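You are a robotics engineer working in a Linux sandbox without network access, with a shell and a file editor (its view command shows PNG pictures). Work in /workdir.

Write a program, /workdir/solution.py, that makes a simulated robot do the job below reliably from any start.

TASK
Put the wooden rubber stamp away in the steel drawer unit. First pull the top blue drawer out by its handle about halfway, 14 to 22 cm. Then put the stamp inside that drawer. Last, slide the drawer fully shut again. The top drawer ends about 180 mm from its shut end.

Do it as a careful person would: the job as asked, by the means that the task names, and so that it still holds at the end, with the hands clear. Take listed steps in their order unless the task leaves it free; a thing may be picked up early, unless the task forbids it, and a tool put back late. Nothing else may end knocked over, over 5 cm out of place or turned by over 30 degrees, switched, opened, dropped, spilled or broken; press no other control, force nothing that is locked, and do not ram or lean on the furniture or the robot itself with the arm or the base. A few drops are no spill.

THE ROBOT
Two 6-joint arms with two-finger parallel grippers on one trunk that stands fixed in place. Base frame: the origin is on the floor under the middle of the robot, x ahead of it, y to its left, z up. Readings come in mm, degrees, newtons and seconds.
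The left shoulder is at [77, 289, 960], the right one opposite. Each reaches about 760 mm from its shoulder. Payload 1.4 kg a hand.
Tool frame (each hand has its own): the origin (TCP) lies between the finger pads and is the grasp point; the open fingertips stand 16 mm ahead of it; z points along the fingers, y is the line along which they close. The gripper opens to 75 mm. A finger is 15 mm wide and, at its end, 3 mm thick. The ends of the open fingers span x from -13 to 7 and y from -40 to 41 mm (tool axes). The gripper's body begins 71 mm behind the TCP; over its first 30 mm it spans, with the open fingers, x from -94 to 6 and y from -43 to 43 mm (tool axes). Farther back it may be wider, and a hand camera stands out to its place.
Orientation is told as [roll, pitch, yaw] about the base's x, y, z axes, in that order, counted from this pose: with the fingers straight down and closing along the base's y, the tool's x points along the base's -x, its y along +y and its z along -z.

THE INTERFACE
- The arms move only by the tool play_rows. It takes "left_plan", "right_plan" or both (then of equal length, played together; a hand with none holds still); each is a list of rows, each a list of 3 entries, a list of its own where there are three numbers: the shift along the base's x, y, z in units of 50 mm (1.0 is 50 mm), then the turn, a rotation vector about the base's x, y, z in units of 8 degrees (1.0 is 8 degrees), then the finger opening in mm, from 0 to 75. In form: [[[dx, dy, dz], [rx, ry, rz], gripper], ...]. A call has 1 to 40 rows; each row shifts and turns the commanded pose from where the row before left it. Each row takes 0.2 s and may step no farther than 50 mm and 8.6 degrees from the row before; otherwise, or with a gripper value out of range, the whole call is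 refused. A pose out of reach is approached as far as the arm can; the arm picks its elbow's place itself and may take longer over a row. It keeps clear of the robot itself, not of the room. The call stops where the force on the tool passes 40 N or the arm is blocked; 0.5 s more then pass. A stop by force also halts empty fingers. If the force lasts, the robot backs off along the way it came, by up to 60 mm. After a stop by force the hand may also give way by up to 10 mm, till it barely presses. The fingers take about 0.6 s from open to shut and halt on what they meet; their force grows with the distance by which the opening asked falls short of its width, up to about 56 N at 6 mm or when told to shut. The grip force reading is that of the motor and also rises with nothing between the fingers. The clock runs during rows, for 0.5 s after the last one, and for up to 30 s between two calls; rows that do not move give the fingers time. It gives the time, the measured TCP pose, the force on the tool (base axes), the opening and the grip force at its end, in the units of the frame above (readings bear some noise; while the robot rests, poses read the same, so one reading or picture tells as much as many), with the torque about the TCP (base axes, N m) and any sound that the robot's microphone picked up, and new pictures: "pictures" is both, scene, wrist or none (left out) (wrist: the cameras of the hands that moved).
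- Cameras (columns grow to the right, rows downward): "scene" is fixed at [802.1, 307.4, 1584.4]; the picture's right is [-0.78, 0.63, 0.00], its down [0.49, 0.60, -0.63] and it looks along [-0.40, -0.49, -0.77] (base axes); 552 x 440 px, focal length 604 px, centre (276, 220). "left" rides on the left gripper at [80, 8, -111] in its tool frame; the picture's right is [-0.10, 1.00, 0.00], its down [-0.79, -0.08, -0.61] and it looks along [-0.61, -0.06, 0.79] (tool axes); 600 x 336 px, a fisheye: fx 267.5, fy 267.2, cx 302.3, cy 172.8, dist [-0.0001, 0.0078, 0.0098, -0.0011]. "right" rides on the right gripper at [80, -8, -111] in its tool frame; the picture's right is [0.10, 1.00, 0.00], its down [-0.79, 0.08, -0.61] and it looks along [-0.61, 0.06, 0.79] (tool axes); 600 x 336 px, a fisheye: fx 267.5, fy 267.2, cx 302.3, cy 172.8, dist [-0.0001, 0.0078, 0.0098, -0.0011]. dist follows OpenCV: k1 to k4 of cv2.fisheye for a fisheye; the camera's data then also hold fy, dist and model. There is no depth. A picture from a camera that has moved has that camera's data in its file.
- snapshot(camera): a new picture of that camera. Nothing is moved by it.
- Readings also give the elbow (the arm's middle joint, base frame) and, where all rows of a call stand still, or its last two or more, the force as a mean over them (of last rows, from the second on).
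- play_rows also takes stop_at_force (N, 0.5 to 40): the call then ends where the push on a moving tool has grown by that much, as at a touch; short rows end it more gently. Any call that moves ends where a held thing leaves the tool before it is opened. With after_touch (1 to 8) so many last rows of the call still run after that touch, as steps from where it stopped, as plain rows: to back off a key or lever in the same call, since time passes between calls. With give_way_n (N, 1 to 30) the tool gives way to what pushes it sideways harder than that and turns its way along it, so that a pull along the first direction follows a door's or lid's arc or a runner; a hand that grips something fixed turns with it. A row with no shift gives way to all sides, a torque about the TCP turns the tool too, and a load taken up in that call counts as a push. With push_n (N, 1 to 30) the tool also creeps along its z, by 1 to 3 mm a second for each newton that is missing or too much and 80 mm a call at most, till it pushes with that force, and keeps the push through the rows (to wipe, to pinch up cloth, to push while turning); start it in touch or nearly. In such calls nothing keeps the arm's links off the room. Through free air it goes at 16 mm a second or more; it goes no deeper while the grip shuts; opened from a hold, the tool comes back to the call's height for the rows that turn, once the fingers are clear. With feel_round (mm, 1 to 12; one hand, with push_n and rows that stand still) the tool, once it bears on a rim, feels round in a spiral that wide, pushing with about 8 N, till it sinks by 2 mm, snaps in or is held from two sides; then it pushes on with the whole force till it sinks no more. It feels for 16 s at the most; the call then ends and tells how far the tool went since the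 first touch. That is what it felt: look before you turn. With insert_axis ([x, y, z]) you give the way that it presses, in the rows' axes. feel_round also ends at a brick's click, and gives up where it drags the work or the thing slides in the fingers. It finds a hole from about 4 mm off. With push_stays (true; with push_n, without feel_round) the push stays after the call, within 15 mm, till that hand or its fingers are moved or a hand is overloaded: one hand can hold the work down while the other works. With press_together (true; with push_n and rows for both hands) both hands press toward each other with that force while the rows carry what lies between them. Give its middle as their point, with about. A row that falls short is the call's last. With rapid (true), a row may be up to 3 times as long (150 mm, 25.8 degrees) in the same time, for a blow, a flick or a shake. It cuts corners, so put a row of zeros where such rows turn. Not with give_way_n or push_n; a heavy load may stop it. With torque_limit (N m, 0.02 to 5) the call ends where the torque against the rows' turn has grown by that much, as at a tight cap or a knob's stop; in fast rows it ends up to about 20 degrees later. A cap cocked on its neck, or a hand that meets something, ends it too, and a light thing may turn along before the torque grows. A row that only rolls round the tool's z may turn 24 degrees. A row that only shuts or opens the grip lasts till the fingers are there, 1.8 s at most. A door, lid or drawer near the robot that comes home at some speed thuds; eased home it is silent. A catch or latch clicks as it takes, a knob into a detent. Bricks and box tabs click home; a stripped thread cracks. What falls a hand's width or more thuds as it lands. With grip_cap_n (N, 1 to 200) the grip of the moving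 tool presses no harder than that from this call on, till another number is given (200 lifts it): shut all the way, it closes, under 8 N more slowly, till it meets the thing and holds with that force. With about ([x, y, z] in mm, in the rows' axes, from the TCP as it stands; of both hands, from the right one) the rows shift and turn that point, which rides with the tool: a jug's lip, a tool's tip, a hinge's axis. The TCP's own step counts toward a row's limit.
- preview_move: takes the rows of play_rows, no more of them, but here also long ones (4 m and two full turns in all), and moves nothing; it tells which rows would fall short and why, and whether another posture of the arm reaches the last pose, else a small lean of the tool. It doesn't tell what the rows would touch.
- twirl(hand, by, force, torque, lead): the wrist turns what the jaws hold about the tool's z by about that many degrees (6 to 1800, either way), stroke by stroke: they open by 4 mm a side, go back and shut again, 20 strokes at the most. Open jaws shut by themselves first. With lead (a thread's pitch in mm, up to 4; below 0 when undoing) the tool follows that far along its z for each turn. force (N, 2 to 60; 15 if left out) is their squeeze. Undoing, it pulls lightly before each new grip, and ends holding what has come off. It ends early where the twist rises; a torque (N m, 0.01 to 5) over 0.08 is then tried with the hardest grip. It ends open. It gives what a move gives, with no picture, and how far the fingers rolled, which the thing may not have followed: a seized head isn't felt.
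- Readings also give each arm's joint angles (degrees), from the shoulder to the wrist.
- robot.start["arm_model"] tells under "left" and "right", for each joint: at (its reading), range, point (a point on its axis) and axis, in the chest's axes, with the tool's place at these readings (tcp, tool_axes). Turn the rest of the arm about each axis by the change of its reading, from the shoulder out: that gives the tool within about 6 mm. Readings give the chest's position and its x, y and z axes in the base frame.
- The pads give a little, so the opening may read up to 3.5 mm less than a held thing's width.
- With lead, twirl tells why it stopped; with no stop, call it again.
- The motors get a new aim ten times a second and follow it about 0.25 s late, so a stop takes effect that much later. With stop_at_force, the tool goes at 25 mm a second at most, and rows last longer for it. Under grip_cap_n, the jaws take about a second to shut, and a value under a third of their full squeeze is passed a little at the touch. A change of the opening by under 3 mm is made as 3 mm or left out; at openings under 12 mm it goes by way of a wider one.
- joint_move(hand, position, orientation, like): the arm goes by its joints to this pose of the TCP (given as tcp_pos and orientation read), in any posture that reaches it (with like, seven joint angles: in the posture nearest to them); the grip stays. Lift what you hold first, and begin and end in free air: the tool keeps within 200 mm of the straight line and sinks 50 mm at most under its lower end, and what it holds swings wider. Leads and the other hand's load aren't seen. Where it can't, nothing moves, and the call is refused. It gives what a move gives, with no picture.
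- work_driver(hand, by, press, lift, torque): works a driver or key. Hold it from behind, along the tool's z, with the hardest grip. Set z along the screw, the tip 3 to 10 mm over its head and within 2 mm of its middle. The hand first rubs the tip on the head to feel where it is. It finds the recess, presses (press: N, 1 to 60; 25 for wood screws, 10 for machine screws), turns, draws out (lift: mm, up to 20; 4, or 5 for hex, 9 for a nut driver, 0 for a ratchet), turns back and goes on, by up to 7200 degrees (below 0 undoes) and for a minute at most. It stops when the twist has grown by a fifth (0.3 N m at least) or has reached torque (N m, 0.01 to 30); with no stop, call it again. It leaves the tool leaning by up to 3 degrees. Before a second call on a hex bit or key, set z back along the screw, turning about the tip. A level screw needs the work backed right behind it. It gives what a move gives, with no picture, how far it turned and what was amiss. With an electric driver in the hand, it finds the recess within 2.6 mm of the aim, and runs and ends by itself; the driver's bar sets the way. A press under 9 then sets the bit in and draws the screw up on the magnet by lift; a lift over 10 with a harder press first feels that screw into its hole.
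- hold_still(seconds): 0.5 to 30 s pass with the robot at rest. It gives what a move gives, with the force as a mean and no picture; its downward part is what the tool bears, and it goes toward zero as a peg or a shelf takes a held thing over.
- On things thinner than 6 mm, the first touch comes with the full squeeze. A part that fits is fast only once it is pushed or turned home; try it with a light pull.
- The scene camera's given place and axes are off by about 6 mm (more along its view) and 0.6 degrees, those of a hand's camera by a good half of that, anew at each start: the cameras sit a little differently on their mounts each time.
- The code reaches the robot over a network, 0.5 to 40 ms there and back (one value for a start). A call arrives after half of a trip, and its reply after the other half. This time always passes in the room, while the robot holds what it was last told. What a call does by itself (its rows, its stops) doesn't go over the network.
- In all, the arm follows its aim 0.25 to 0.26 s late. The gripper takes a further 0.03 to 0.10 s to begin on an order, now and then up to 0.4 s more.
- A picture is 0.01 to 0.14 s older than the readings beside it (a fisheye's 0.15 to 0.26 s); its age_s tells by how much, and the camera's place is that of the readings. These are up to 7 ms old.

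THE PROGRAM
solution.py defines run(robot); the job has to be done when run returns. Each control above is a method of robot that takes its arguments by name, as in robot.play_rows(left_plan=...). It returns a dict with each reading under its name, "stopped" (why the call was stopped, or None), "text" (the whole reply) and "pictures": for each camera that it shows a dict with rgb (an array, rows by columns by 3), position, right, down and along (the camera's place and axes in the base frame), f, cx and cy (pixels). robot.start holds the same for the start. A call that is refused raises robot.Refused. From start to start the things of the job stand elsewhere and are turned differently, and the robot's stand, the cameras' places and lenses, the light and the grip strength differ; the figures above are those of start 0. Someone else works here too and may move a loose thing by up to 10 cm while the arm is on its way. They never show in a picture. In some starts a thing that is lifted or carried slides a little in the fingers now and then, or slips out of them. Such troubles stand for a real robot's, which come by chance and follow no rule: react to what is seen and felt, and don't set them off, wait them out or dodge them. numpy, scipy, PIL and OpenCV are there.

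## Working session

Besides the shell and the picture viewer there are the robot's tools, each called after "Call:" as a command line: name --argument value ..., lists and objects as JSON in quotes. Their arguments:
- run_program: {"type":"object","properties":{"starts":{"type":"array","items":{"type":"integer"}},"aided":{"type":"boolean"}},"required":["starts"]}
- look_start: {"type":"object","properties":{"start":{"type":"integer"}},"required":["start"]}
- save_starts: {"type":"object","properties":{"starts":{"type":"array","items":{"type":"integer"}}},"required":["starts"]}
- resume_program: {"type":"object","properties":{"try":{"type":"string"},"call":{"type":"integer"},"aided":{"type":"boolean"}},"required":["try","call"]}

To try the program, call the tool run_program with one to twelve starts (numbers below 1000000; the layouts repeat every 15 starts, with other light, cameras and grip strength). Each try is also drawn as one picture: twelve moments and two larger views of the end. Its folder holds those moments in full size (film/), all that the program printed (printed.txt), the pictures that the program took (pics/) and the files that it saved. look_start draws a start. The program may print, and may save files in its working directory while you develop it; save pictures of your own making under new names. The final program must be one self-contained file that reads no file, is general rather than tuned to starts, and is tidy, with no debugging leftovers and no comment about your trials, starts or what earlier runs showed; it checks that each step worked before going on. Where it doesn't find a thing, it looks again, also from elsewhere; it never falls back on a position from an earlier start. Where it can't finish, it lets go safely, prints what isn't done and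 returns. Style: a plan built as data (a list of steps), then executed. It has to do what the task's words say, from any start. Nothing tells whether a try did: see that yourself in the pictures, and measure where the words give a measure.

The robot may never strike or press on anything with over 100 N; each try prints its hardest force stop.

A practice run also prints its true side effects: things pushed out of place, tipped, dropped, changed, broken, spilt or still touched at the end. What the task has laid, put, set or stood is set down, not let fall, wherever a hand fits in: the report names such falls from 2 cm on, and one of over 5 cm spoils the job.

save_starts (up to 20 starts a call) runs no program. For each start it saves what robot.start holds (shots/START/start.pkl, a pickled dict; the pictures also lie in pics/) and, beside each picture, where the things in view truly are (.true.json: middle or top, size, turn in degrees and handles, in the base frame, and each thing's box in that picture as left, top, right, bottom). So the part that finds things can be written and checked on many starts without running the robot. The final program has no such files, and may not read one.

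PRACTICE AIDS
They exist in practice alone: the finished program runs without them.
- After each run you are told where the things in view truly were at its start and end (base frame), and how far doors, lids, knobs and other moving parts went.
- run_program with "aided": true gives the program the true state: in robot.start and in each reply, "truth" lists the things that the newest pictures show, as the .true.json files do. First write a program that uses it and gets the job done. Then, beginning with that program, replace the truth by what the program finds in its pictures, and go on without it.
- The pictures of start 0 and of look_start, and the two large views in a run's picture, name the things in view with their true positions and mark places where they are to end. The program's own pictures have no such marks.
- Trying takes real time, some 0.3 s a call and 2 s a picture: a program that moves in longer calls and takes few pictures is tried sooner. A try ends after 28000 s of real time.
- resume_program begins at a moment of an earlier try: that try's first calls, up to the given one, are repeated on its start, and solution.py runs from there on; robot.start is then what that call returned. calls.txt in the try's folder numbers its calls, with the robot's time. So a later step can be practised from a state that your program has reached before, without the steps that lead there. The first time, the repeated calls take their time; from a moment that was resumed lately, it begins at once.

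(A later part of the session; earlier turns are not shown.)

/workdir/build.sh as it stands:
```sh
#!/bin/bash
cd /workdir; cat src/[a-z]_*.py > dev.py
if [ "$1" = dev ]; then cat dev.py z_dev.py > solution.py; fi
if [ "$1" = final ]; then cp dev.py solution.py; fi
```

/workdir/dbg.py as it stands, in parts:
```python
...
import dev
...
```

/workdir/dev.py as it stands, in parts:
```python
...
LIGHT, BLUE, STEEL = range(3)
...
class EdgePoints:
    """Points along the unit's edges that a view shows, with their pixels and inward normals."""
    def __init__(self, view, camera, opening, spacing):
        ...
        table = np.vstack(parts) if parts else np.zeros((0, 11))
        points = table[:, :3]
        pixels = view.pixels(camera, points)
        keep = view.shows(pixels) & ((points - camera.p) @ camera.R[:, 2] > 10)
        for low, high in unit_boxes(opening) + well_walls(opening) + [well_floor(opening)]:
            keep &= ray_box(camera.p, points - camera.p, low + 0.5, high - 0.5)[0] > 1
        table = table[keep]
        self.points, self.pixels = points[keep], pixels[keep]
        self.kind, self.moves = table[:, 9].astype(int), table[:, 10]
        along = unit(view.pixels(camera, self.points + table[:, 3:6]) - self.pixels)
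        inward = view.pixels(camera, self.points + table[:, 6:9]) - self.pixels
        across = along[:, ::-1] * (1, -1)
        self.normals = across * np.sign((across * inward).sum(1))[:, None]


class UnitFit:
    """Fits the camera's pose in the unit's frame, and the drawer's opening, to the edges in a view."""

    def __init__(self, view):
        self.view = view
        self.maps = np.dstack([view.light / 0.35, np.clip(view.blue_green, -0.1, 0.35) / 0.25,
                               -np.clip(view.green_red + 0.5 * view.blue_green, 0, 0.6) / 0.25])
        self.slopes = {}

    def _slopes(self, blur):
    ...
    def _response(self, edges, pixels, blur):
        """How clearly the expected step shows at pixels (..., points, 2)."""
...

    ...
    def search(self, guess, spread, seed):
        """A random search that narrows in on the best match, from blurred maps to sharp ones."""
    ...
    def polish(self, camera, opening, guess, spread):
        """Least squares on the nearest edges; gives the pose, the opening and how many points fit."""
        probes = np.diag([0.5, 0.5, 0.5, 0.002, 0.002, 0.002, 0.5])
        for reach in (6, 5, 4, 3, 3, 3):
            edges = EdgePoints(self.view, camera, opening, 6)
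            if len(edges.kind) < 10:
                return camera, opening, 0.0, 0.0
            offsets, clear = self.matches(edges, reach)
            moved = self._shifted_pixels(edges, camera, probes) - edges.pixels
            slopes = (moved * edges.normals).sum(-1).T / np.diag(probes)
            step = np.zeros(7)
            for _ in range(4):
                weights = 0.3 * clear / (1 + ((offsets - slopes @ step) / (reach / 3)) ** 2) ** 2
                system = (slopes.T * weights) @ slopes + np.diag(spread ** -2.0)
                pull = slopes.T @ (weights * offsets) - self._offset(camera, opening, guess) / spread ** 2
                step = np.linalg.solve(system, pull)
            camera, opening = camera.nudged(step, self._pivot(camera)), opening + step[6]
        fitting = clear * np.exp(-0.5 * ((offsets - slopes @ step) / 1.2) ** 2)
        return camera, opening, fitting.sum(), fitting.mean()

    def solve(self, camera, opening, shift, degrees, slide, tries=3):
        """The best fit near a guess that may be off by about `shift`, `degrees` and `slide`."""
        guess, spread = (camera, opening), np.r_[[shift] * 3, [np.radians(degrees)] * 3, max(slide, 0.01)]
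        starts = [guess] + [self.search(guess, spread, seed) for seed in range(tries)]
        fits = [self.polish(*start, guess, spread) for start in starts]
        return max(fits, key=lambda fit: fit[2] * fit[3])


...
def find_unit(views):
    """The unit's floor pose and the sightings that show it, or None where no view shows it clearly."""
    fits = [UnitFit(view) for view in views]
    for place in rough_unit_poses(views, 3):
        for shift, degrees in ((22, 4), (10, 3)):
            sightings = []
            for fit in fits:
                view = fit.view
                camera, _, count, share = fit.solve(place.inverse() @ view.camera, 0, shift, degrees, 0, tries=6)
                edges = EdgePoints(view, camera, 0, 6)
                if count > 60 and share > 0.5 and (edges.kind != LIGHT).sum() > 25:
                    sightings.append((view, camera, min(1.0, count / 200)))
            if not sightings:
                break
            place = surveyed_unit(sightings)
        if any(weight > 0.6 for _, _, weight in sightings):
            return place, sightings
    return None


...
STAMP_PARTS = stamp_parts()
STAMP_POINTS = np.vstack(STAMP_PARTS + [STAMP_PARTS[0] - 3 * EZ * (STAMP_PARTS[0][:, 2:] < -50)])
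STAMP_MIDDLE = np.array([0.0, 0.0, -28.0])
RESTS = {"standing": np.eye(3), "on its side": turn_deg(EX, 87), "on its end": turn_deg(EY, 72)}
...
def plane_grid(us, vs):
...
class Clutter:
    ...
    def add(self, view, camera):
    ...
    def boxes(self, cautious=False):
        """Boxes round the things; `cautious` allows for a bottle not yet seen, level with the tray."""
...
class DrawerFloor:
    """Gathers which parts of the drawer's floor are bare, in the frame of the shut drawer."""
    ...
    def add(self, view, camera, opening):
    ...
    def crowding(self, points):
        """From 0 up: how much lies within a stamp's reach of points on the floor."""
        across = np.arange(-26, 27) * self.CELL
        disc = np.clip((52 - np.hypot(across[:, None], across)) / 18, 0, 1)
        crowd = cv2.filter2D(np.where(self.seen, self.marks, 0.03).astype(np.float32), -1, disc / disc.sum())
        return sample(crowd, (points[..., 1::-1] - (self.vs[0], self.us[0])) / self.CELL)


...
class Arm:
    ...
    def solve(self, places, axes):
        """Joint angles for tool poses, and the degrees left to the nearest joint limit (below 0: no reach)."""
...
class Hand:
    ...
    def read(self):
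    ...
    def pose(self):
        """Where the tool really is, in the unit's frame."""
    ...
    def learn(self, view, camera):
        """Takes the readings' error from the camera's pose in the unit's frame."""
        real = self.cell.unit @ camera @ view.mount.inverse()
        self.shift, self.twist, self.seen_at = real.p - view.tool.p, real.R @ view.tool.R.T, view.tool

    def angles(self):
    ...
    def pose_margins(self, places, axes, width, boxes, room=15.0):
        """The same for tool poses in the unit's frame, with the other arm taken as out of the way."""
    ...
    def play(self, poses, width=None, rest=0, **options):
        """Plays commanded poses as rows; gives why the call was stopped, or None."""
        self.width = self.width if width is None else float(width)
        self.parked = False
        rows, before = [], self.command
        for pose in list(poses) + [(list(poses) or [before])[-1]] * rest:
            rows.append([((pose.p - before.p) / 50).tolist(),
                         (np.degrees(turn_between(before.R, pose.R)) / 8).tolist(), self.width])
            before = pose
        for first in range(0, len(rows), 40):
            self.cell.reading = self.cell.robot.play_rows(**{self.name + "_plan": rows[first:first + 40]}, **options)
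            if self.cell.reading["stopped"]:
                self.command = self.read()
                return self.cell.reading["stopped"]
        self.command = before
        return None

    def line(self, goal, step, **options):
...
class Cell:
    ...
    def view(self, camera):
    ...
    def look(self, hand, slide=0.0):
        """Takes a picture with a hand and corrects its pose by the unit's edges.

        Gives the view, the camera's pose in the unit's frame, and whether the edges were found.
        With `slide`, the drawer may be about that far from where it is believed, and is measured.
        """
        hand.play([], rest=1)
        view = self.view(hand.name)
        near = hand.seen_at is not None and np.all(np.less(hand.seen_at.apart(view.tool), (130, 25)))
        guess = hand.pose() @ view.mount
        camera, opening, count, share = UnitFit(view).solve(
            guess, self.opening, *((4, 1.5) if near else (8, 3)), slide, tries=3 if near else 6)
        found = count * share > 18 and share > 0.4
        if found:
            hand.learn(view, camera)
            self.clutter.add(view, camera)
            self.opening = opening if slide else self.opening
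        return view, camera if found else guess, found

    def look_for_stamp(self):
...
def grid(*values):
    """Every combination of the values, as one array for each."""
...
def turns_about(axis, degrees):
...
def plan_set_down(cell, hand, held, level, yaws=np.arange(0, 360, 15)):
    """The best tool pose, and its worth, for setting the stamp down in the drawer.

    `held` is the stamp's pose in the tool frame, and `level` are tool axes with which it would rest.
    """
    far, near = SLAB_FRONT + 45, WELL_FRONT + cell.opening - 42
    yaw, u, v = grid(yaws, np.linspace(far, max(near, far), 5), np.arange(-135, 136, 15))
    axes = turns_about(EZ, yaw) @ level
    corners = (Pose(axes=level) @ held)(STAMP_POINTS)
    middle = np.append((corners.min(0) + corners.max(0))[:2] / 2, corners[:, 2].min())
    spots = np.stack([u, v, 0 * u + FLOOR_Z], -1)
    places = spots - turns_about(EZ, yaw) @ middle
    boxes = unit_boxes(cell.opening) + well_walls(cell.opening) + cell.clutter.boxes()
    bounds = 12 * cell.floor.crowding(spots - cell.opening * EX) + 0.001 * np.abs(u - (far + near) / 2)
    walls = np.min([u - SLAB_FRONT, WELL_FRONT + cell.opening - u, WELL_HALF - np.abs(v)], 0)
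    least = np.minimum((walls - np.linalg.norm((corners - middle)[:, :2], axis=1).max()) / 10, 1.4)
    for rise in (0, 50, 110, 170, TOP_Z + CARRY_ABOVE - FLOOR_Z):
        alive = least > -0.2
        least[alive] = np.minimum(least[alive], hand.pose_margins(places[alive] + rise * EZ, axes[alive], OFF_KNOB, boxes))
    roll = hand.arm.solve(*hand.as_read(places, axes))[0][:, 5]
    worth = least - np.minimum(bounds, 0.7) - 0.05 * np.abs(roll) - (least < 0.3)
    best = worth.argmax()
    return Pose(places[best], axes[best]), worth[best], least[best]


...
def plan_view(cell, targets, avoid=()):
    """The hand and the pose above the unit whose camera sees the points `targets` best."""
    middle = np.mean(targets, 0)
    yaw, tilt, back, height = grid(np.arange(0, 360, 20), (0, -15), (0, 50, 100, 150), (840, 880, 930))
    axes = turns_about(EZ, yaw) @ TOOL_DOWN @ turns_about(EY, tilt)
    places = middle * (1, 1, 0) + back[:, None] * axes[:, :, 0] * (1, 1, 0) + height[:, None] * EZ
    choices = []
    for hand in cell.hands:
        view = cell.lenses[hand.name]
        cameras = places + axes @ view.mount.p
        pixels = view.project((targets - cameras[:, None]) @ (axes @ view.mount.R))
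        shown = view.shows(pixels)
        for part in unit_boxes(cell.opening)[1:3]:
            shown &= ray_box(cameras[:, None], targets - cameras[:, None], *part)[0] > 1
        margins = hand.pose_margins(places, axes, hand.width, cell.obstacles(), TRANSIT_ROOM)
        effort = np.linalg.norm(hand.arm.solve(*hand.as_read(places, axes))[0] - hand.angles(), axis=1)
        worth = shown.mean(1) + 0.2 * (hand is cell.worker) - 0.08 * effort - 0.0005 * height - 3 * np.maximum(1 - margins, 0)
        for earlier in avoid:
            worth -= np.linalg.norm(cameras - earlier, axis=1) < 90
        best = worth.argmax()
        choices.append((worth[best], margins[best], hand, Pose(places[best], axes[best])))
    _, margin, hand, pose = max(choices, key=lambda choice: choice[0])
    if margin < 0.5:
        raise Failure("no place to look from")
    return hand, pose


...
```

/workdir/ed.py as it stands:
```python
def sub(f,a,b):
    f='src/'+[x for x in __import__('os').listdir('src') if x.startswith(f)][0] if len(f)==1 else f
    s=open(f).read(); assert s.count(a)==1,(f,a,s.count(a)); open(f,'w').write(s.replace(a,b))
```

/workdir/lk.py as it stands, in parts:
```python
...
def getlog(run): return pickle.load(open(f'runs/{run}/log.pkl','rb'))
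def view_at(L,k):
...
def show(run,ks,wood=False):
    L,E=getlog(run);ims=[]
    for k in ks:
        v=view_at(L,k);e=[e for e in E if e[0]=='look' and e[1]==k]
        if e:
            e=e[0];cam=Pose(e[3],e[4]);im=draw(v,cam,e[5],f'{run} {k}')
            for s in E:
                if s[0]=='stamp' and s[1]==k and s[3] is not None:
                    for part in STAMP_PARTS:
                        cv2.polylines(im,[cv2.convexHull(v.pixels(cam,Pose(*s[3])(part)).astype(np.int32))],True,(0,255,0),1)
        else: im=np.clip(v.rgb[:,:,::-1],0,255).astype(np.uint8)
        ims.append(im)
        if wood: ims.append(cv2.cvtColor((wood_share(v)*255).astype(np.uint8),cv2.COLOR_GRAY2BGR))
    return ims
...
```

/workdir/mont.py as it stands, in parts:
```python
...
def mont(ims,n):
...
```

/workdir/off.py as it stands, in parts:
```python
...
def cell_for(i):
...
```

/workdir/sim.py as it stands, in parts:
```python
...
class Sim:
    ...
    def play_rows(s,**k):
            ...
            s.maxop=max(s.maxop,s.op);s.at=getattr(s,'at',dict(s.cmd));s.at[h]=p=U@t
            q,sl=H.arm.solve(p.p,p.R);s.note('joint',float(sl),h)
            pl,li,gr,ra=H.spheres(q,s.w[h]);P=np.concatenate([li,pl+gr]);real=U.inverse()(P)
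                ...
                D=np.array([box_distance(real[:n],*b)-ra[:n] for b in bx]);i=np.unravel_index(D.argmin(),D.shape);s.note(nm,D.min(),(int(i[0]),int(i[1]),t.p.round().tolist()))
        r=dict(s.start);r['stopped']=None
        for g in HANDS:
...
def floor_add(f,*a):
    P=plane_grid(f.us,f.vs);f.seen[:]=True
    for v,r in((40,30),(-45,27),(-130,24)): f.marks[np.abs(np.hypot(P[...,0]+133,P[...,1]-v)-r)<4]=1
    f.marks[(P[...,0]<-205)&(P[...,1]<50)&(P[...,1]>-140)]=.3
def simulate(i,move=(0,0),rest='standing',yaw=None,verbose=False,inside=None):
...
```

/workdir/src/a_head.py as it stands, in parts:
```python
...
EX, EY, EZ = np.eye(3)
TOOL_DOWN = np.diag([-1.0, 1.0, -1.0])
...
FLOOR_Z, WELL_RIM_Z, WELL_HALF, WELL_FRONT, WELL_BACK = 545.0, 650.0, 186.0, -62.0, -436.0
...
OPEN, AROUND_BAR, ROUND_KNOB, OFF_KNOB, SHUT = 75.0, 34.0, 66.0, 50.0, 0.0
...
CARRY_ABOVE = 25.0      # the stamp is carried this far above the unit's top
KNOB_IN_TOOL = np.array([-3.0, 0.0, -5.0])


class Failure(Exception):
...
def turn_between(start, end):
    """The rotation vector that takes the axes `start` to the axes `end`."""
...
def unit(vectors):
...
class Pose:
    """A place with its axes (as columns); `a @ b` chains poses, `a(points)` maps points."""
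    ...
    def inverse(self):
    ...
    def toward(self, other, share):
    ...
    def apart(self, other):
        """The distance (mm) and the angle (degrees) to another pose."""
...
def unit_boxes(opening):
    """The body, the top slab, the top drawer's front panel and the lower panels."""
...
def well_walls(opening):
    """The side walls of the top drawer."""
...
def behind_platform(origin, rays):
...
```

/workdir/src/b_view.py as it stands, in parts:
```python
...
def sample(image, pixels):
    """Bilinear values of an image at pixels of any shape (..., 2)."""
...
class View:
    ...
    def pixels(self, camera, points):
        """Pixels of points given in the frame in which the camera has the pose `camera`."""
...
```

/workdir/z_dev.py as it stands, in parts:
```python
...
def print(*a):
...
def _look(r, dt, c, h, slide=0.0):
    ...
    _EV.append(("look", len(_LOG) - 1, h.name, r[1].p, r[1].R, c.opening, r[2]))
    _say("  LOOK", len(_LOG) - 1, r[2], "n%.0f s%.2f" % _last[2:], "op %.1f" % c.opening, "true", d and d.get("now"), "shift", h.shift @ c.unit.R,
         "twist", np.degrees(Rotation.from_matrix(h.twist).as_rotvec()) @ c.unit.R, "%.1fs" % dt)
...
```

View /workdir/t.png

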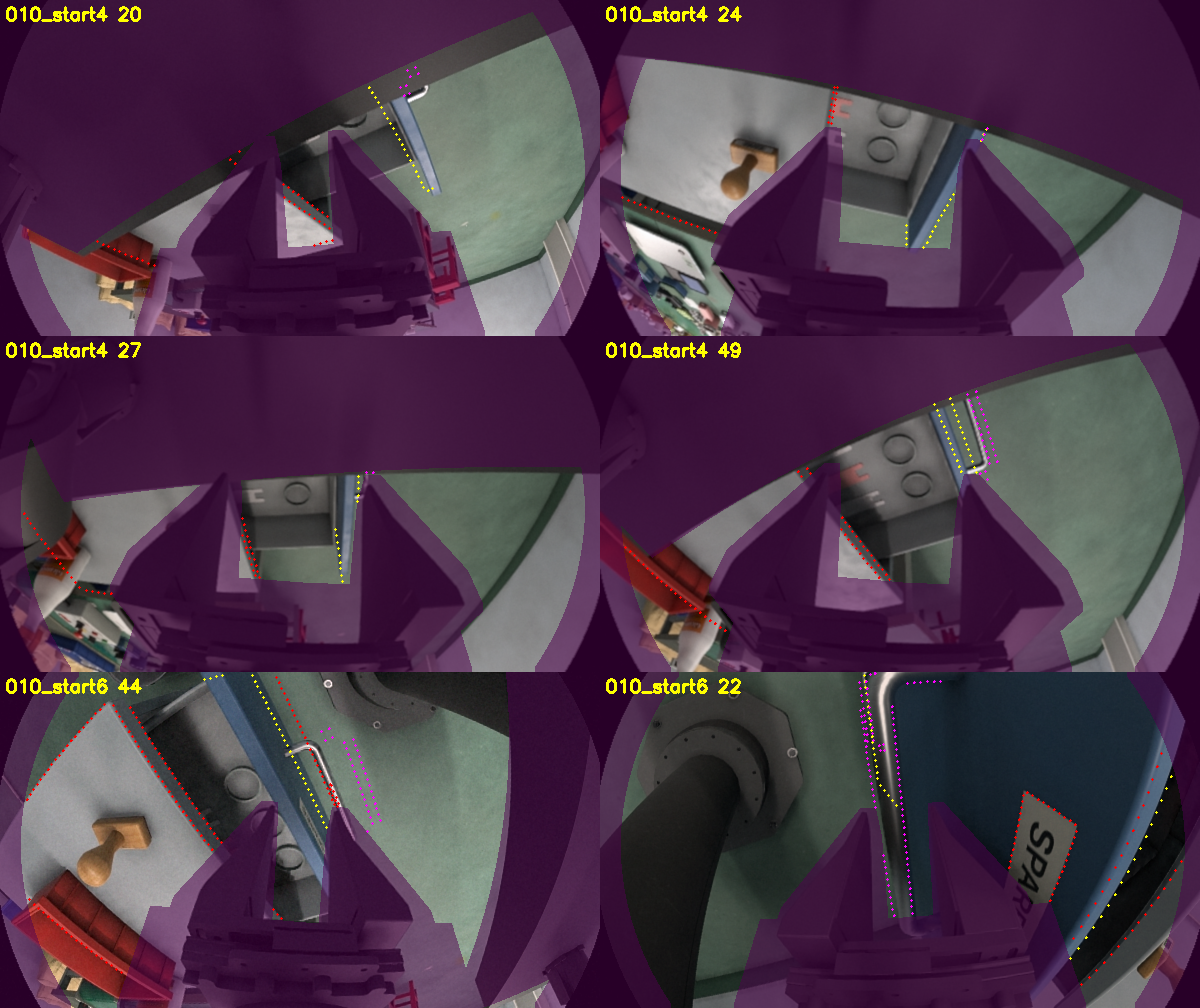

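```bash
cd /workdir && cat > e2.py <<'E'
from ed import sub
sub('c','''class UnitFit:
''','''class Match(collections.namedtuple("Match", "camera opening fitting moves")):
    """A fit's result: for each edge point, how well it fits (0 to 1) and whether it is on the top drawer."""

    def score(self, points=slice(None)):
        """The number of points that fit, times their share."""
        return self.fitting[points].sum() ** 2 / max(len(self.fitting[points]), 1)

    def share(self, points=slice(None)):
        return self.fitting[points].sum() / max(len(self.fitting[points]), 1)

    def places_camera(self):
        return self.score() > 18 and self.share() > 0.4

    def measures_opening(self):
        parts = (self.moves, ~self.moves)
        return self.places_camera() and all(self.score(part) > 4 and self.share(part) > 0.3 for part in parts)


class UnitFit:
''')
sub('c','''self.kind, self.moves = table[:, 9].astype(int), table[:, 10]''','''self.kind, self.moves = table[:, 9].astype(int), table[:, 10] > 0''')
sub('c','''"""Least squares on the nearest edges; gives the pose, the opening and how many points fit."""''','''"""Least squares on the nearest edges."""''')
sub('c','''return camera, opening, 0.0, 0.0''','''return Match(camera, opening, 0.0 * edges.kind, edges.moves)''')
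sub('c','''        fitting = clear * np.exp(-0.5 * ((offsets - slopes @ step) / 1.2) ** 2)
        return camera, opening, fitting.sum(), fitting.mean()
''','''        return Match(camera, opening, clear * np.exp(-0.5 * ((offsets - slopes @ step) / 1.2) ** 2), edges.moves)

    def scan(self, camera):
        """The opening at which the top drawer's edges show best from this camera pose."""
        def clearness(opening):
            edges = EdgePoints(self.view, camera, opening, 12)
            return np.tanh(np.maximum(self._response(edges, edges.pixels, 2), 0)) @ edges.moves

        return max(np.arange(0, 280, 4.0), key=clearness)
''')
sub('c','''        fits = [self.polish(*start, guess, spread) for start in starts]
        return max(fits, key=lambda fit: fit[2] * fit[3])
''','''        return max((self.polish(*start, guess, spread) for start in starts), key=Match.score)
''')
sub('d','''                camera, _, count, share = fit.solve(place.inverse() @ view.camera, 0, shift, degrees, 0, tries=6)
                edges = EdgePoints(view, camera, 0, 6)
                if count > 60 and share > 0.5 and (edges.kind != LIGHT).sum() > 25:
                    sightings.append((view, camera, min(1.0, count / 200)))
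''','''                match = fit.solve(place.inverse() @ view.camera, 0, shift, degrees, 0, tries=6)
                count, edges = match.fitting.sum(), EdgePoints(view, match.camera, 0, 6)
                if count > 60 and match.share() > 0.5 and (edges.kind != LIGHT).sum() > 25:
                    sightings.append((view, match.camera, min(1.0, count / 200)))
''')
E
python e2.py && ./build.sh && cat > q2.py <<'E'
from lk import *
import sys
for run in sys.argv[1:]:
    L,E=getlog(run)
    for e in E:
        if e[0]!='look': continue
        k=e[1];v=view_at(L,k);cam=Pose(e[3],e[4])
        d=[t for t in L[k][2]['truth']+L[k-1][2].get('truth',[]) if t['name']=='top drawer' and 'now' in t]
        true=d[0]['now'] if d else None
        f=UnitFit(v);m=f.solve(cam,e[5],4,1.5,8.,tries=2)
        sc=f.scan(m.camera)
        print(run,k,'z%.0f'%cam.p[2],'true',true,'fit %.1f'%m.opening,'scan',sc,'all %.0f %.2f'%(m.score(),m.share()),'mov %.0f %.2f'%(m.score(m.moves),m.share(m.moves)),'fix %.0f %.2f'%(m.score(~m.moves),m.share(~m.moves)),m.measures_opening(), '  <<<' if true is not None and abs(true-m.opening)>5 else '',flush=True)
E
(OMP_NUM_THREADS=1 python q2.py 010_start6 010_start13 010_start2 > o1.txt &  OMP_NUM_THREADS=1 python q2.py 010_start4 010_start12 009_start1 > o2.txt; wait); cat o1.txt o2.txt | cut -c5-
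```

```text
start6 7 z857 true 0.0 fit 0.4 scan 0.0 all 117 0.65 mov 58 0.81 fix 63 0.58 True 
start6 11 z802 true 0.0 fit -0.5 scan 0.0 all 91 0.55 mov 51 0.70 fix 44 0.47 True 
start6 14 z773 true 0.0 fit -1.0 scan 0.0 all 79 0.50 mov 33 0.55 fix 46 0.47 True 
start6 22 z734 true 94.8 fit 94.8 scan 96.0 all 46 0.47 mov 45 0.57 fix 5 0.27 False 
start6 36 z810 true 87.2 fit 147.7 scan 88.0 all 18 0.31 mov 1 0.09 fix 35 0.77 False   <<<
start6 39 z771 true 87.2 fit 146.6 scan 84.0 all 14 0.28 mov 4 0.16 fix 21 0.77 False   <<<
start6 44 z943 true 87.2 fit 92.3 scan 92.0 all 141 0.78 mov 62 0.71 fix 80 0.86 True   <<<
start6 47 z781 true 87.2 fit 123.7 scan 124.0 all 57 0.51 mov 52 0.64 fix 11 0.33 True   <<<
start6 50 z751 true 87.2 fit 123.5 scan 124.0 all 55 0.56 mov 38 0.51 fix 19 0.76 True   <<<
start6 58 z720 true 61.5 fit 100.6 scan 100.0 all 27 0.44 mov 24 0.46 fix 4 0.34 False   <<<
start6 71 z963 true 61.6 fit 162.2 scan 64.0 all 62 0.56 mov 0 0.00 fix 98 0.88 False   <<<
start6 76 z980 true 61.6 fit 162.2 scan 60.0 all 25 0.49 mov 0 0.00 fix 45 0.89 False   <<<
start6 81 z936 true 61.6 fit 161.5 scan 64.0 all 24 0.49 mov 0 0.00 fix 43 0.86 False   <<<
start6 85 z899 true 61.6 fit 162.2 scan 64.0 all 25 0.50 mov 0 0.00 fix 41 0.83 False   <<<
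start6 91 z943 true 61.6 fit 162.2 scan 64.0 all 31 0.52 mov 0 0.00 fix 48 0.79 False   <<<
start6 94 z944 true 61.6 fit 162.2 scan 60.0 all 15 0.30 mov 0 0.00 fix 24 0.48 False   <<<
start6 103 z891 true 55.4 fit 162.2 scan 56.0 all 44 0.56 mov 0 0.00 fix 67 0.86 False   <<<
start13 7 z843 true 0.0 fit -1.1 scan 0.0 all 175 0.76 mov 70 0.88 fix 107 0.71 True 
start13 10 z789 true 0.0 fit -2.2 scan 0.0 all 183 0.75 mov 91 0.92 fix 96 0.67 True 
start13 13 z758 true 0.0 fit -0.2 scan 0.0 all 118 0.60 mov 64 0.67 fix 55 0.55 True 
start13 21 z724 true 104.8 fit 110.1 scan 108.0 all 88 0.60 mov 48 0.56 fix 40 0.69 True   <<<
start13 33 z875 true 157.6 fit 165.4 scan 164.0 all 95 0.67 mov 53 0.64 fix 42 0.70 True   <<<
start13 36 z810 true 157.6 fit 164.3 scan 164.0 all 67 0.60 mov 49 0.61 fix 19 0.58 True   <<<
start13 39 z773 true 157.6 fit 166.7 scan 168.0 all 59 0.57 mov 53 0.61 fix 7 0.43 True   <<<
start13 50 z959 true 170.9 fit 169.5 scan 168.0 all 102 0.75 mov 26 0.55 fix 83 0.92 True 
start13 55 z915 true 170.9 fit 169.8 scan 0.0 all 51 0.68 mov 0 0.00 fix 51 0.68 False 
start13 58 z919 true 170.9 fit 169.8 scan 8.0 all 37 0.65 mov 0 0.00 fix 37 0.65 False 
start13 61 z883 true 170.9 fit 169.8 scan 12.0 all 38 0.70 mov 0 0.00 fix 38 0.70 False 
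start13 64 z850 true 170.9 fit 169.8 scan 0.0 all 25 0.60 mov 0 0.00 fix 25 0.60 False 
start13 69 z889 true 170.9 fit 169.8 scan 0.0 all 37 0.70 mov 0 0.00 fix 37 0.70 False 
start13 72 z885 true 170.9 fit 167.9 scan 168.0 all 63 0.62 mov 19 0.55 fix 44 0.66 True 
start13 76 z808 true 170.9 fit 171.5 scan 172.0 all 75 0.74 mov 23 0.74 fix 51 0.74 True 
start13 79 z740 true 170.9 fit 169.6 scan 168.0 all 40 0.87 mov 11 0.71 fix 30 0.98 True 
start13 90 z847 true 170.9 fit 168.7 scan 168.0 all 82 0.75 mov 23 0.75 fix 60 0.75 True 
start2 7 z798 true 0.0 fit -2.1 scan 0.0 all 189 0.78 mov 69 0.89 fix 122 0.74 True 
start2 10 z752 true 0.0 fit -0.3 scan 0.0 all 201 0.78 mov 74 0.76 fix 127 0.79 True 
start2 13 z730 true 0.0 fit -0.3 scan 0.0 all 210 0.80 mov 86 0.77 fix 125 0.83 True 
start2 23 z947 true 181.6 fit 182.5 scan 184.0 all 107 0.80 mov 23 0.62 fix 87 0.90 True 
start2 28 z894 true 181.6 fit 183.3 scan 108.0 all 10 0.34 mov 0 0.00 fix 10 0.34 False 
start2 31 z861 true 181.6 fit 183.3 scan 84.0 all 5 0.24 mov 0 0.00 fix 5 0.24 False 
start2 34 z831 true 181.6 fit 183.3 scan 0.0 all 11 0.39 mov 0 0.00 fix 11 0.39 False 
start2 40 z864 true 181.6 fit 183.3 scan 0.0 all 18 0.49 mov 0 0.00 fix 18 0.49 False 
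start2 43 z872 true 181.6 fit 183.0 scan 184.0 all 36 0.65 mov 23 0.91 fix 15 0.52 True 
start2 46 z790 true 181.6 fit 183.8 scan 184.0 all 54 0.72 mov 26 0.85 fix 29 0.65 True 
start2 49 z711 true 181.6 fit 183.2 scan 184.0 all 24 0.88 mov 15 0.84 fix 9 0.97 True 
start2 60 z826 true 181.6 fit 183.4 scan 184.0 all 55 0.75 mov 29 0.89 fix 28 0.67 True 
start4 7 z746 true 0.0 fit -0.4 scan 0.0 all 183 0.78 mov 75 0.75 fix 108 0.81 True 
start4 10 z720 true 0.0 fit -0.1 scan 0.0 all 206 0.84 mov 92 0.91 fix 115 0.80 True 
start4 20 z930 true 181.7 fit 188.0 scan 188.0 all 26 0.54 mov 12 0.47 fix 15 0.65 True   <<<
start4 24 z990 true 181.7 fit 180.0 scan 180.0 all 18 0.56 mov 9 0.57 fix 10 0.55 True 
start4 27 z1038 true 181.7 fit 180.6 scan 180.0 all 18 0.51 mov 7 0.48 fix 11 0.54 True 
start4 31 z754 true 181.7 fit 184.5 scan 184.0 all 138 0.77 mov 64 0.66 fix 79 0.94 True 
start4 34 z720 true 181.7 fit 189.5 scan 188.0 all 161 0.83 mov 81 0.78 fix 81 0.90 True   <<<
start4 46 z991 true 171.0 fit 177.0 scan 176.0 all 26 0.62 mov 10 0.54 fix 17 0.70 True   <<<
start4 49 z990 true 171.0 fit 171.5 scan 172.0 all 37 0.59 mov 9 0.41 fix 32 0.78 True 
start4 52 z943 true 171.0 fit 170.3 scan 144.0 all 81 0.86 mov 19 0.72 fix 64 0.92 True 
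start4 56 z963 true 171.0 fit 169.8 scan 168.0 all 55 0.77 mov 13 0.73 fix 42 0.79 True 
start4 60 z915 true 171.0 fit 169.5 scan 168.0 all 27 0.57 mov 11 0.74 fix 17 0.52 True 
start4 63 z874 true 171.0 fit 170.0 scan 168.0 all 23 0.56 mov 12 0.85 fix 13 0.47 True 
start4 69 z911 true 171.0 fit 169.2 scan 168.0 all 22 0.52 mov 11 0.77 fix 13 0.45 True 
start4 72 z890 true 171.0 fit 171.0 scan 172.0 all 61 0.82 mov 16 0.74 fix 45 0.86 True 
start4 75 z832 true 171.0 fit 172.8 scan 172.0 all 70 0.80 mov 23 0.77 fix 47 0.82 True 
start4 78 z761 true 171.0 fit 169.4 scan 168.0 all 35 0.94 mov 15 0.93 fix 20 0.95 True 
start4 87 z876 true 171.1 fit 170.3 scan 172.0 all 63 0.80 mov 18 0.73 fix 46 0.83 True 
start4 90 z840 true 171.1 fit 168.1 scan 168.0 all 171 0.86 mov 94 0.84 fix 77 0.89 True 
start4 93 z790 true 171.1 fit 166.5 scan 168.0 all 153 0.81 mov 103 0.83 fix 51 0.78 True 
start4 96 z757 true 171.1 fit 169.6 scan 168.0 all 140 0.78 mov 104 0.78 fix 36 0.79 True 
start4 105 z783 true -0.0 fit -2.3 scan 0.0 all 147 0.70 mov 63 0.74 fix 84 0.67 True 
start12 7 z748 true 0.0 fit 0.2 scan 0.0 all 34 0.46 mov 7 0.30 fix 31 0.60 True 
start12 10 z711 true 0.0 fit -0.1 scan 0.0 all 30 0.45 mov 9 0.37 fix 22 0.50 True 
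start12 21 z943 true 179.6 fit 182.3 scan 180.0 all 83 0.66 mov 23 0.49 fix 64 0.81 True 
start12 26 z972 true 179.6 fit 179.8 scan 180.0 all 84 0.84 mov 29 0.90 fix 55 0.81 True 
start12 29 z1004 true 179.6 fit 182.4 scan 184.0 all 68 0.73 mov 37 0.95 fix 34 0.63 True 
start12 32 z962 true 179.6 fit 182.4 scan 184.0 all 99 0.87 mov 43 0.90 fix 55 0.85 True 
start12 35 z935 true 179.6 fit 180.9 scan 180.0 all 91 0.84 mov 47 0.93 fix 45 0.77 True 
start12 42 z956 true 179.6 fit 181.4 scan 180.0 all 87 0.78 mov 41 0.85 fix 46 0.74 True 
start12 45 z925 true 179.6 fit 183.1 scan 184.0 all 46 0.64 mov 18 0.89 fix 30 0.58 True 
start12 49 z877 true 179.6 fit 180.5 scan 180.0 all 97 0.86 mov 22 0.78 fix 75 0.90 True 
start12 52 z801 true 179.6 fit 185.0 scan 184.0 all 106 0.88 mov 34 0.79 fix 72 0.94 True   <<<
start12 64 z923 true 179.6 fit 181.1 scan 180.0 all 81 0.89 mov 16 0.87 fix 65 0.90 True 
start12 68 z828 true 179.6 fit 180.6 scan 180.0 all 133 0.79 mov 81 0.78 fix 53 0.83 True 
start12 71 z769 true 179.6 fit 180.6 scan 180.0 all 63 0.63 mov 43 0.61 fix 20 0.72 True 
start12 74 z733 true 179.6 fit 181.2 scan 180.0 all 42 0.64 mov 32 0.61 fix 11 0.81 True 
start12 84 z743 true -0.0 fit 1.2 scan 0.0 all 73 0.61 mov 25 0.53 fix 49 0.66 True 
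start1 7 z867 true 0.0 fit 0.2 scan 0.0 all 91 0.59 mov 36 0.65 fix 56 0.56 True 
start1 11 z806 true 0.0 fit 0.1 scan 0.0 all 75 0.51 mov 29 0.55 fix 46 0.49 True 
start1 14 z773 true 0.0 fit -0.6 scan 0.0 all 53 0.41 mov 21 0.44 fix 32 0.40 True 
start1 29 z951 true 181.6 fit 181.8 scan 180.0 all 94 0.72 mov 36 0.66 fix 58 0.77 True 
start1 33 z926 true 181.6 fit 182.7 scan 4.0 all 73 0.77 mov 0 0.00 fix 73 0.77 False 
start1 37 z886 true 181.6 fit 182.7 scan 4.0 all 54 0.67 mov 0 0.00 fix 54 0.67 False 
start1 42 z850 true 181.6 fit 182.7 scan 4.0 all 41 0.70 mov 0 0.00 fix 41 0.70 False 
start1 50 z874 true 181.6 fit 182.7 scan 4.0 all 63 0.82 mov 0 0.00 fix 63 0.82 False 
start1 53 z880 true 181.6 fit 184.5 scan 184.0 all 74 0.76 mov 25 0.73 fix 49 0.77 True 
start1 57 z808 true 181.6 fit 185.3 scan 184.0 all 75 0.74 mov 25 0.80 fix 51 0.71 True 
start1 60 z738 true 181.6 fit 187.8 scan 192.0 all 33 0.81 mov 6 0.53 fix 30 0.99 True   <<<
start1 63 z682 true 181.6 fit 182.7 scan 68.0 all 10 0.98 mov 0 0.00 fix 10 0.98 False 
start1 72 z853 true 181.5 fit 182.1 scan 184.0 all 62 0.71 mov 20 0.72 fix 41 0.70 True 
start1 76 z927 true 181.5 fit 186.5 scan 188.0 all 68 0.68 mov 15 0.86 fix 54 0.65 True   <<<
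start1 79 z947 true 181.5 fit 182.1 scan 148.0 all 87 0.87 mov 9 0.84 fix 78 0.87 True 
start1 83 z812 true 181.5 fit 179.0 scan 180.0 all 97 0.73 mov 69 0.68 fix 30 0.89 True 
start1 86 z771 true 181.5 fit 181.4 scan 180.0 all 73 0.68 mov 68 0.67 fix 5 0.73 True 
start1 100 z802 true -0.0 fit -1.5 scan 0.0 all 136 0.68 mov 64 0.80 fix 74 0.62 True 
```

```bash
cd /workdir && cat > e3.py <<'E'
from ed import sub
sub('c','''        return self.places_camera() and all(self.score(part) > 4 and self.share(part) > 0.3 for part in parts)''',
'''        return self.places_camera() and all(self.score(part) > 3 and self.share(part) > 0.25 for part in parts)''')
sub('i','''        guess = hand.pose() @ view.mount
        camera, opening, count, share = UnitFit(view).solve(
            guess, self.opening, *((4, 1.5) if near else (8, 3)), slide, tries=3 if near else 6)
        found = count * share > 18 and share > 0.4
        if found:
            hand.learn(view, camera)
            self.clutter.add(view, camera)
            self.opening = opening if slide else self.opening
        return view, camera if found else guess, found
''','''        guess, fit = hand.pose() @ view.mount, UnitFit(view)
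        shift, degrees, tries = (4, 1.5, 3) if near else (8, 3, 6)
        match = fit.solve(guess, self.opening, shift, degrees, slide, tries)
        if slide and not match.measures_opening():
            match = fit.solve(guess, fit.scan(match.camera), shift, degrees, 8.0, tries)
        if not (match.measures_opening() if slide else match.places_camera()) or not hand.learn(view, match.camera):
            return view, guess, False
        self.clutter.add(view, match.camera)
        self.opening = match.opening if slide else self.opening
        return view, match.camera, True
''')
sub('h','''        """Takes the readings' error from the camera's pose in the unit's frame."""
        real = self.cell.unit @ camera @ view.mount.inverse()
        self.shift, self.twist, self.seen_at = real.p - view.tool.p, real.R @ view.tool.R.T, view.tool
''','''        """Takes the readings' error from the camera's pose in the unit's frame, unless it is too large to be true."""
        real = self.cell.unit @ camera @ view.mount.inverse()
        if np.any(np.greater(real.apart(view.tool), (35, 11))):
            return False
        self.shift, self.twist, self.seen_at = real.p - view.tool.p, real.R @ view.tool.R.T, view.tool
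        return True
''')
sub('h','''        rows, before = [], self.command
        for pose in list(poses) + [(list(poses) or [before])[-1]] * rest:
            rows.append([((pose.p - before.p) / 50).tolist(),
                         (np.degrees(turn_between(before.R, pose.R)) / 8).tolist(), self.width])
            before = pose
        for first in range(0, len(rows), 40):
            self.cell.reading = self.cell.robot.play_rows(**{self.name + "_plan": rows[first:first + 40]}, **options)
            if self.cell.reading["stopped"]:
                self.command = self.read()
                return self.cell.reading["stopped"]
        self.command = before
        return None
''','''        way = [self.command, *poses]
        way += way[-1:] * rest
        while len(way) > 1:
            legs = list(zip(way[:40], way[1:]))
            rows = [[((end.p - start.p) / 50).tolist(), (np.degrees(turn_between(start.R, end.R)) / 8).tolist(), self.width]
                    for start, end in legs]
            reply = self.cell.reading = self.cell.robot.play_rows(**{self.name + "_plan": rows}, **options)
            if reply["stopped"]:
                self.command = self.read()
                return reply["stopped"]
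            short = re.search(r"out of reach.*?row (\\d+)(?:.*?short by ([\\d.]+) mm and ([\\d.]+) degrees)?", reply["text"])
            if short:
                start, end = legs[int(short[1]) - 1]
                missed = np.array(short.groups("inf")[1:], float) / np.maximum(start.apart(end), 1e-3)
                self.command = end.toward(start, min(missed.max(), 1))
                return OUT_OF_REACH
            way = way[len(legs):]
            self.command = way[0]
        return None
''')
sub('a','''KNOB_IN_TOOL = np.array([-3.0, 0.0, -5.0])
''','''KNOB_IN_TOOL = np.array([-3.0, 0.0, -5.0])
OUT_OF_REACH = "out of reach"
''')
sub('j','''        for part in unit_boxes(cell.opening)[1:3]:
            shown &= ray_box''','''        shown &= ~behind_platform(cell.unit(cameras)[:, None], (targets - cameras[:, None]) @ cell.unit.R.T)
        for part in unit_boxes(cell.opening)[1:3]:
            shown &= ray_box''')
sub('z_dev.py','''"n%.0f s%.2f" % _last[2:]''','''"n%.0f s%.2f m%.2f" % (_last.score(), _last.share(), _last.share(_last.moves))''')
E
python e3.py && ./build.sh && cat > q3.py <<'E'
from lk import *
import sys
ims=[]
for a in sys.argv[1:]:
    run,ks=a.split(':');L,E=getlog(run)
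    for k in map(int,ks.split(',')):
        e=[e for e in E if e[0]=='look' and e[1]==k][0];v=view_at(L,k);cam=Pose(e[3],e[4])
        f=DrawerFloor();f.add(v,cam,e[5])
        px=v.pixels(cam,plane_grid(f.us+e[5],f.vs)+FLOOR_Z*EZ)
        im=np.clip(sample(v.rgb,px)[:,:,::-1]*1.5,0,255).astype(np.uint8)
        m=np.dstack([f.marks*255]*3).astype(np.uint8);m[~f.seen]=(60,0,60)
        x=cv2.resize(np.vstack([im,m]),None,fx=2,fy=2,interpolation=cv2.INTER_NEAREST);cv2.putText(x,f'{run} {k}',(5,20),0,.6,(0,255,255),2);ims.append(x)
cv2.imwrite('t.png',mont(ims,4))
E
OMP_NUM_THREADS=1 python q3.py 010_start4:52,72,75 010_start13:50 010_start2:23 010_start12:21,52 009_start1:29
```

```text
(no output)
```

View /workdir/t.png

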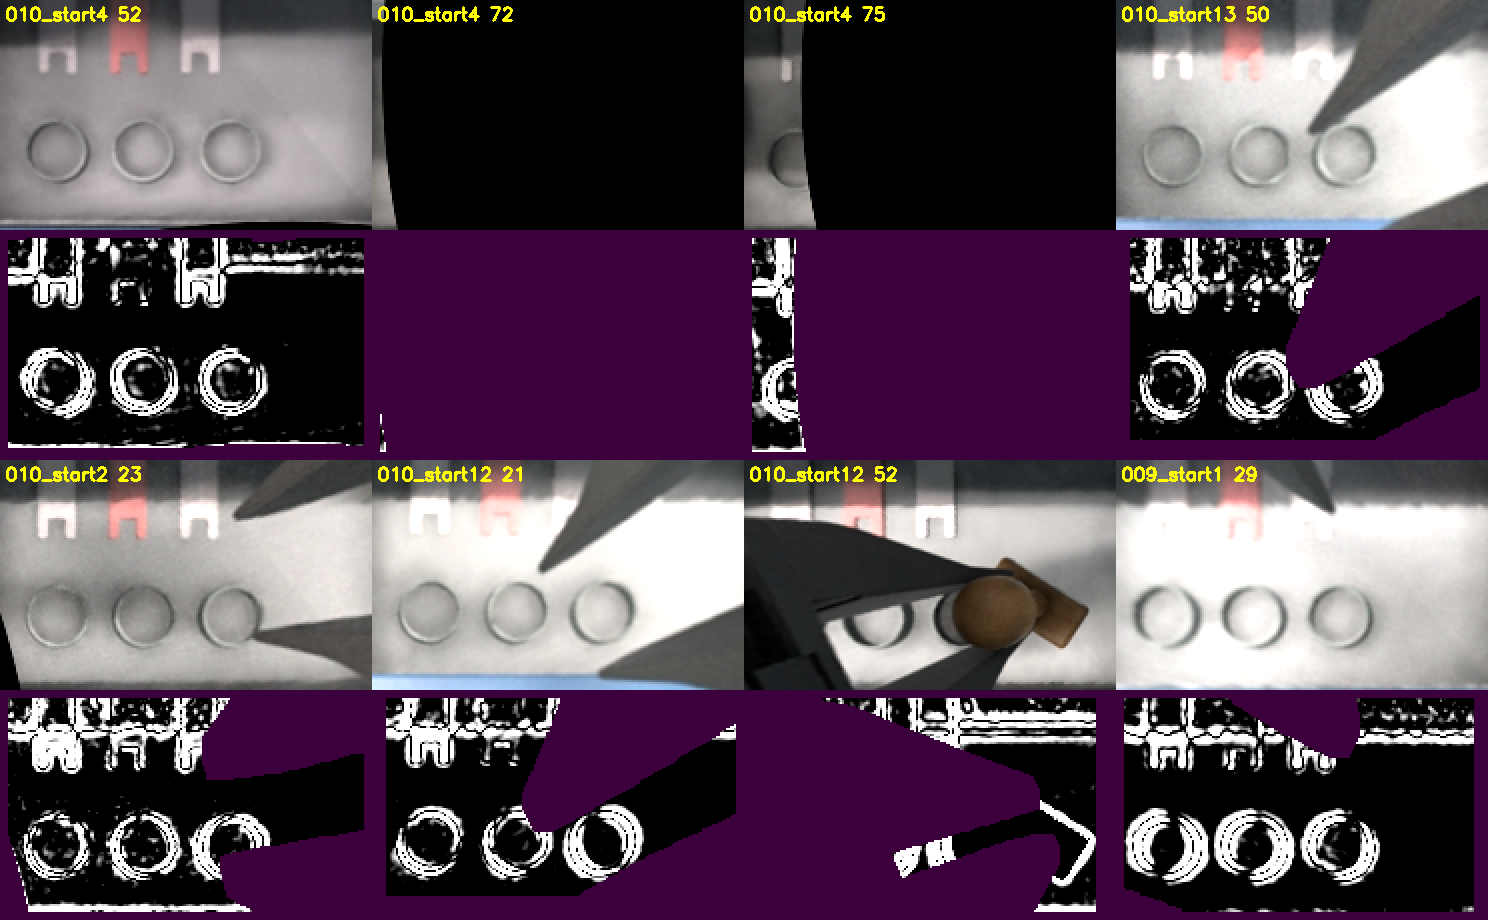

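```bash
cd /workdir && cat > e4.py <<'E'
from ed import sub
sub('f','''        """From 0 up: how much lies within a stamp's reach of points on the floor."""
        across = np.arange(-26, 27) * self.CELL
        disc = np.clip((52 - np.hypot(across[:, None], across)) / 18, 0, 1)
        crowd = cv2.filter2D(np.where(self.seen, self.marks, 0.03).astype(np.float32), -1, disc / disc.sum())
''','''        """From 0 to 1: how much lies at or near points on the floor."""
        crowd = cv2.GaussianBlur(np.where(self.seen, self.marks, 0.08).astype(np.float32), (0, 0), 10 / self.CELL)
''')
sub('j','''    bounds = 12 * cell.floor.crowding(spots - cell.opening * EX) + 0.001 * np.abs(u - (far + near) / 2)
''','''    footprint = (Pose(axes=level) @ held)(STAMP_FOOTPRINT) @ turns_about(EZ, -yaw) + places[:, None]
    crowding = cell.floor.crowding(footprint - cell.opening * EX).max(1)
''')
sub('j','''    worth = least - np.minimum(bounds, 0.7) - 0.05 * np.abs(roll) - (least < 0.3)
''','''    cost = np.minimum(4 * crowding, 1.0) + 0.001 * np.abs(u - (far + near) / 2) + 0.05 * np.abs(roll)
    worth = least - cost - (least < 0.3)
''')
sub('j','np.arange(-135, 136, 15))','np.arange(-140, 141, 10))')
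sub('e','''STAMP_MIDDLE =''','''STAMP_FOOTPRINT = np.vstack([STAMP_PARTS[0], [(0, 0, 0), (0, 0, -28), (0, 0, -56)]])
STAMP_MIDDLE =''')
sub('sim.py','''    for v,r in((40,30),(-45,27),(-130,24)): f.marks[np.abs(np.hypot(P[...,0]+133,P[...,1]-v)-r)<4]=1
    f.marks[(P[...,0]<-205)&(P[...,1]<50)&(P[...,1]>-140)]=.3''','''    for v in (44,-42,-129): f.marks[np.abs(np.hypot(P[...,0]+140,P[...,1]-v)-28)<8]=.65
    f.marks[(P[...,0]<-215)&(P[...,1]<40)&(P[...,1]>-150)]=.5''')
sub('sim.py',"r=dict(s.start);r['stopped']=None","r=dict(s.start);r['stopped']=None;r['text']=''")
E
python e4.py && ./build.sh && cat > q4.py <<'E'
from sim import *
for i in range(15):
    c,T=cell_for(i);print(i,c.unit.p.round(),round(np.degrees(np.arctan2(c.unit.R[1,0],c.unit.R[0,0]))),c.stamp.pose.p.round(), [np.r_[b[0][:2],b[1][:2]].round().tolist() for b in c.clutter.boxes()])
E
OMP_NUM_THREADS=1 python q4.py; OMP_NUM_THREADS=1 python sim.py 4 11
```

```text
0 [403. -82.   0.] 135 [-151. -107.  806.] [[-550.0, -81.0, -340.0, 189.0]]
1 [434.  26.   0.] -180 [-142.  102.  807.] [[-412.0, -153.0, -220.0, 129.0], [-405.0, -233.0, -275.0, -133.0]]
2 [431. -23.   0.] -135 [-295.  -21.  807.] [[-568.0, -141.0, -382.0, 135.0], [-555.0, -221.0, -425.0, -121.0]]
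3 [399. -85.   0.] 135 [-245.  167.  807.] [[-556.0, 9.0, -340.0, 231.0], [-507.0, -95.0, -377.0, 5.0]]
4 [ 281. -240.    0.] 90 [-120.  -35.  807.] [[-538.0, -39.0, -340.0, 81.0], [-507.0, -143.0, -377.0, -43.0]]
5 [398.  66.   0.] 135 [-166.   16.  806.] [[-520.0, -129.0, -304.0, 147.0], [-483.0, -233.0, -353.0, -133.0]]
6 [386.  83.   0.] -180 [-104.  120.  806.] [[-424.0, -141.0, -238.0, 141.0], [-411.0, -227.0, -281.0, -127.0]]
7 [440. -36.   0.] 135 [-129.   59.  807.] [[-568.0, -123.0, -394.0, 141.0]]
8 [397. -76.   0.] 134 [-242. -109.  807.] [[-568.0, -177.0, -370.0, 141.0], [-561.0, -275.0, -431.0, -175.0]]
9 [438.  31.   0.] 135 [-293.   80.  807.] [[-544.0, 3.0, -340.0, 231.0], [-513.0, -101.0, -383.0, -1.0]]
10 [390. -14.   0.] 134 [-52.  82. 807.] [[-550.0, -51.0, -316.0, 219.0]]
11 [ 283. -287.    0.] 90 [-164.   -2.  807.] [[-454.0, -123.0, -256.0, 147.0], [-381.0, -227.0, -251.0, -127.0]]
12 [364. -42.   0.] 135 [-83. 107. 807.] [[-550.0, -33.0, -340.0, 231.0], [-507.0, -131.0, -377.0, -31.0]]
13 [439. -66.   0.] -179 [-168.   29.  807.] [[-478.0, -135.0, -274.0, 159.0], [-465.0, -221.0, -335.0, -121.0]]
14 [438. -38.   0.] 135 [-219.  -59.  807.] [[-520.0, -123.0, -310.0, 153.0]]
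4 [0 0] standing None OK op 179 t 90 cpu 10 [  43. -130.  607.] {}
11 [0 0] standing None OK op 179 t 87 cpu 14 [  43. -100.  607.] {}
```

```bash
cd /workdir && cat > q5.py <<'E'
from sim import *
for i in (4,11):
    c,T=cell_for(i);c.opening=180.
    for h in c.hands: h.shift=np.zeros(3);h.twist=np.eye(3)
    boxes=unit_boxes(180)+well_walls(180)+c.clutter.boxes()
    for h in c.hands:
        for v in (-140,-100,-50,0,50,70,90,100,110,120,130,140):
            yaw,sway,lean,u=grid(np.arange(0,360,15),range(-40,41,10),(0,-8,8,-16,16),(12,28,44,60,76))
            axes=turns_about(EZ,yaw)@TOOL_DOWN@turns_about(EY,sway)@turns_about(EX,lean)
            p=np.stack([u,0*u+v,0*u+607],-1)-axes@KNOB_IN_TOOL
            m=np.min([h.pose_margins(p+r*EZ,axes,OFF_KNOB,boxes) for r in (0,50,110,170,225)],0)
            b=(np.minimum(m,1.2)-.003*abs(sway)).argmax();print(i,h.name,v,'%.2f'%m[b],yaw[b],sway[b],lean[b],u[b])
E
OMP_NUM_THREADS=1 python q5.py
```

```text
4 left -140 1.12 270.0 -40.0 16.0 44.0
4 left -100 1.11 105.0 10.0 -16.0 44.0
4 left -50 1.39 270.0 -20.0 16.0 28.0
4 left 0 1.05 105.0 -30.0 -16.0 28.0
4 left 50 0.82 105.0 -40.0 -8.0 44.0
4 left 70 -0.00 75.0 10.0 -8.0 44.0
4 left 90 -0.01 75.0 0.0 -16.0 60.0
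4 left 100 -0.02 315.0 0.0 8.0 28.0
4 left 110 -0.03 315.0 0.0 8.0 60.0
4 left 120 -0.04 315.0 0.0 0.0 60.0
4 left 130 -0.00 315.0 0.0 -8.0 60.0
4 left 140 -0.01 315.0 10.0 0.0 60.0
4 right -140 1.23 255.0 -20.0 -8.0 60.0
4 right -100 1.24 255.0 -10.0 -8.0 60.0
4 right -50 1.22 255.0 0.0 -8.0 60.0
4 right 0 1.23 255.0 10.0 0.0 60.0
4 right 50 1.23 255.0 30.0 0.0 60.0
4 right 70 1.35 255.0 40.0 0.0 60.0
4 right 90 0.50 255.0 40.0 16.0 44.0
4 right 100 -0.02 180.0 0.0 0.0 44.0
4 right 110 -0.03 90.0 0.0 -8.0 44.0
4 right 120 -0.01 180.0 0.0 16.0 60.0
4 right 130 -0.03 180.0 0.0 0.0 28.0
4 right 140 -0.01 105.0 0.0 -8.0 76.0
11 left -140 -0.48 180.0 -40.0 -16.0 60.0
11 left -100 0.06 270.0 -40.0 16.0 60.0
11 left -50 0.95 255.0 -40.0 16.0 28.0
11 left 0 0.91 90.0 0.0 -16.0 44.0
11 left 50 -0.01 75.0 10.0 -8.0 28.0
11 left 70 -0.01 315.0 0.0 16.0 12.0
11 left 90 -0.03 315.0 0.0 8.0 60.0
11 left 100 -0.01 315.0 10.0 8.0 60.0
11 left 110 -0.01 315.0 20.0 8.0 76.0
11 left 120 -0.02 315.0 10.0 0.0 60.0
11 left 130 -0.04 315.0 20.0 0.0 44.0
11 left 140 -0.04 315.0 20.0 0.0 76.0
11 right -140 1.23 255.0 -20.0 -8.0 60.0
11 right -100 1.24 255.0 -10.0 -8.0 60.0
11 right -50 1.22 255.0 0.0 -8.0 60.0
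11 right 0 1.23 255.0 10.0 0.0 60.0
11 right 50 1.23 255.0 30.0 0.0 60.0
11 right 70 1.35 255.0 40.0 0.0 60.0
11 right 90 0.59 285.0 40.0 -16.0 44.0
11 right 100 -0.01 150.0 0.0 16.0 44.0
11 right 110 -0.00 150.0 0.0 16.0 44.0
11 right 120 -0.02 75.0 0.0 -16.0 12.0
11 right 130 -0.01 60.0 -10.0 -16.0 12.0
11 right 140 -0.02 165.0 -10.0 8.0 28.0
```

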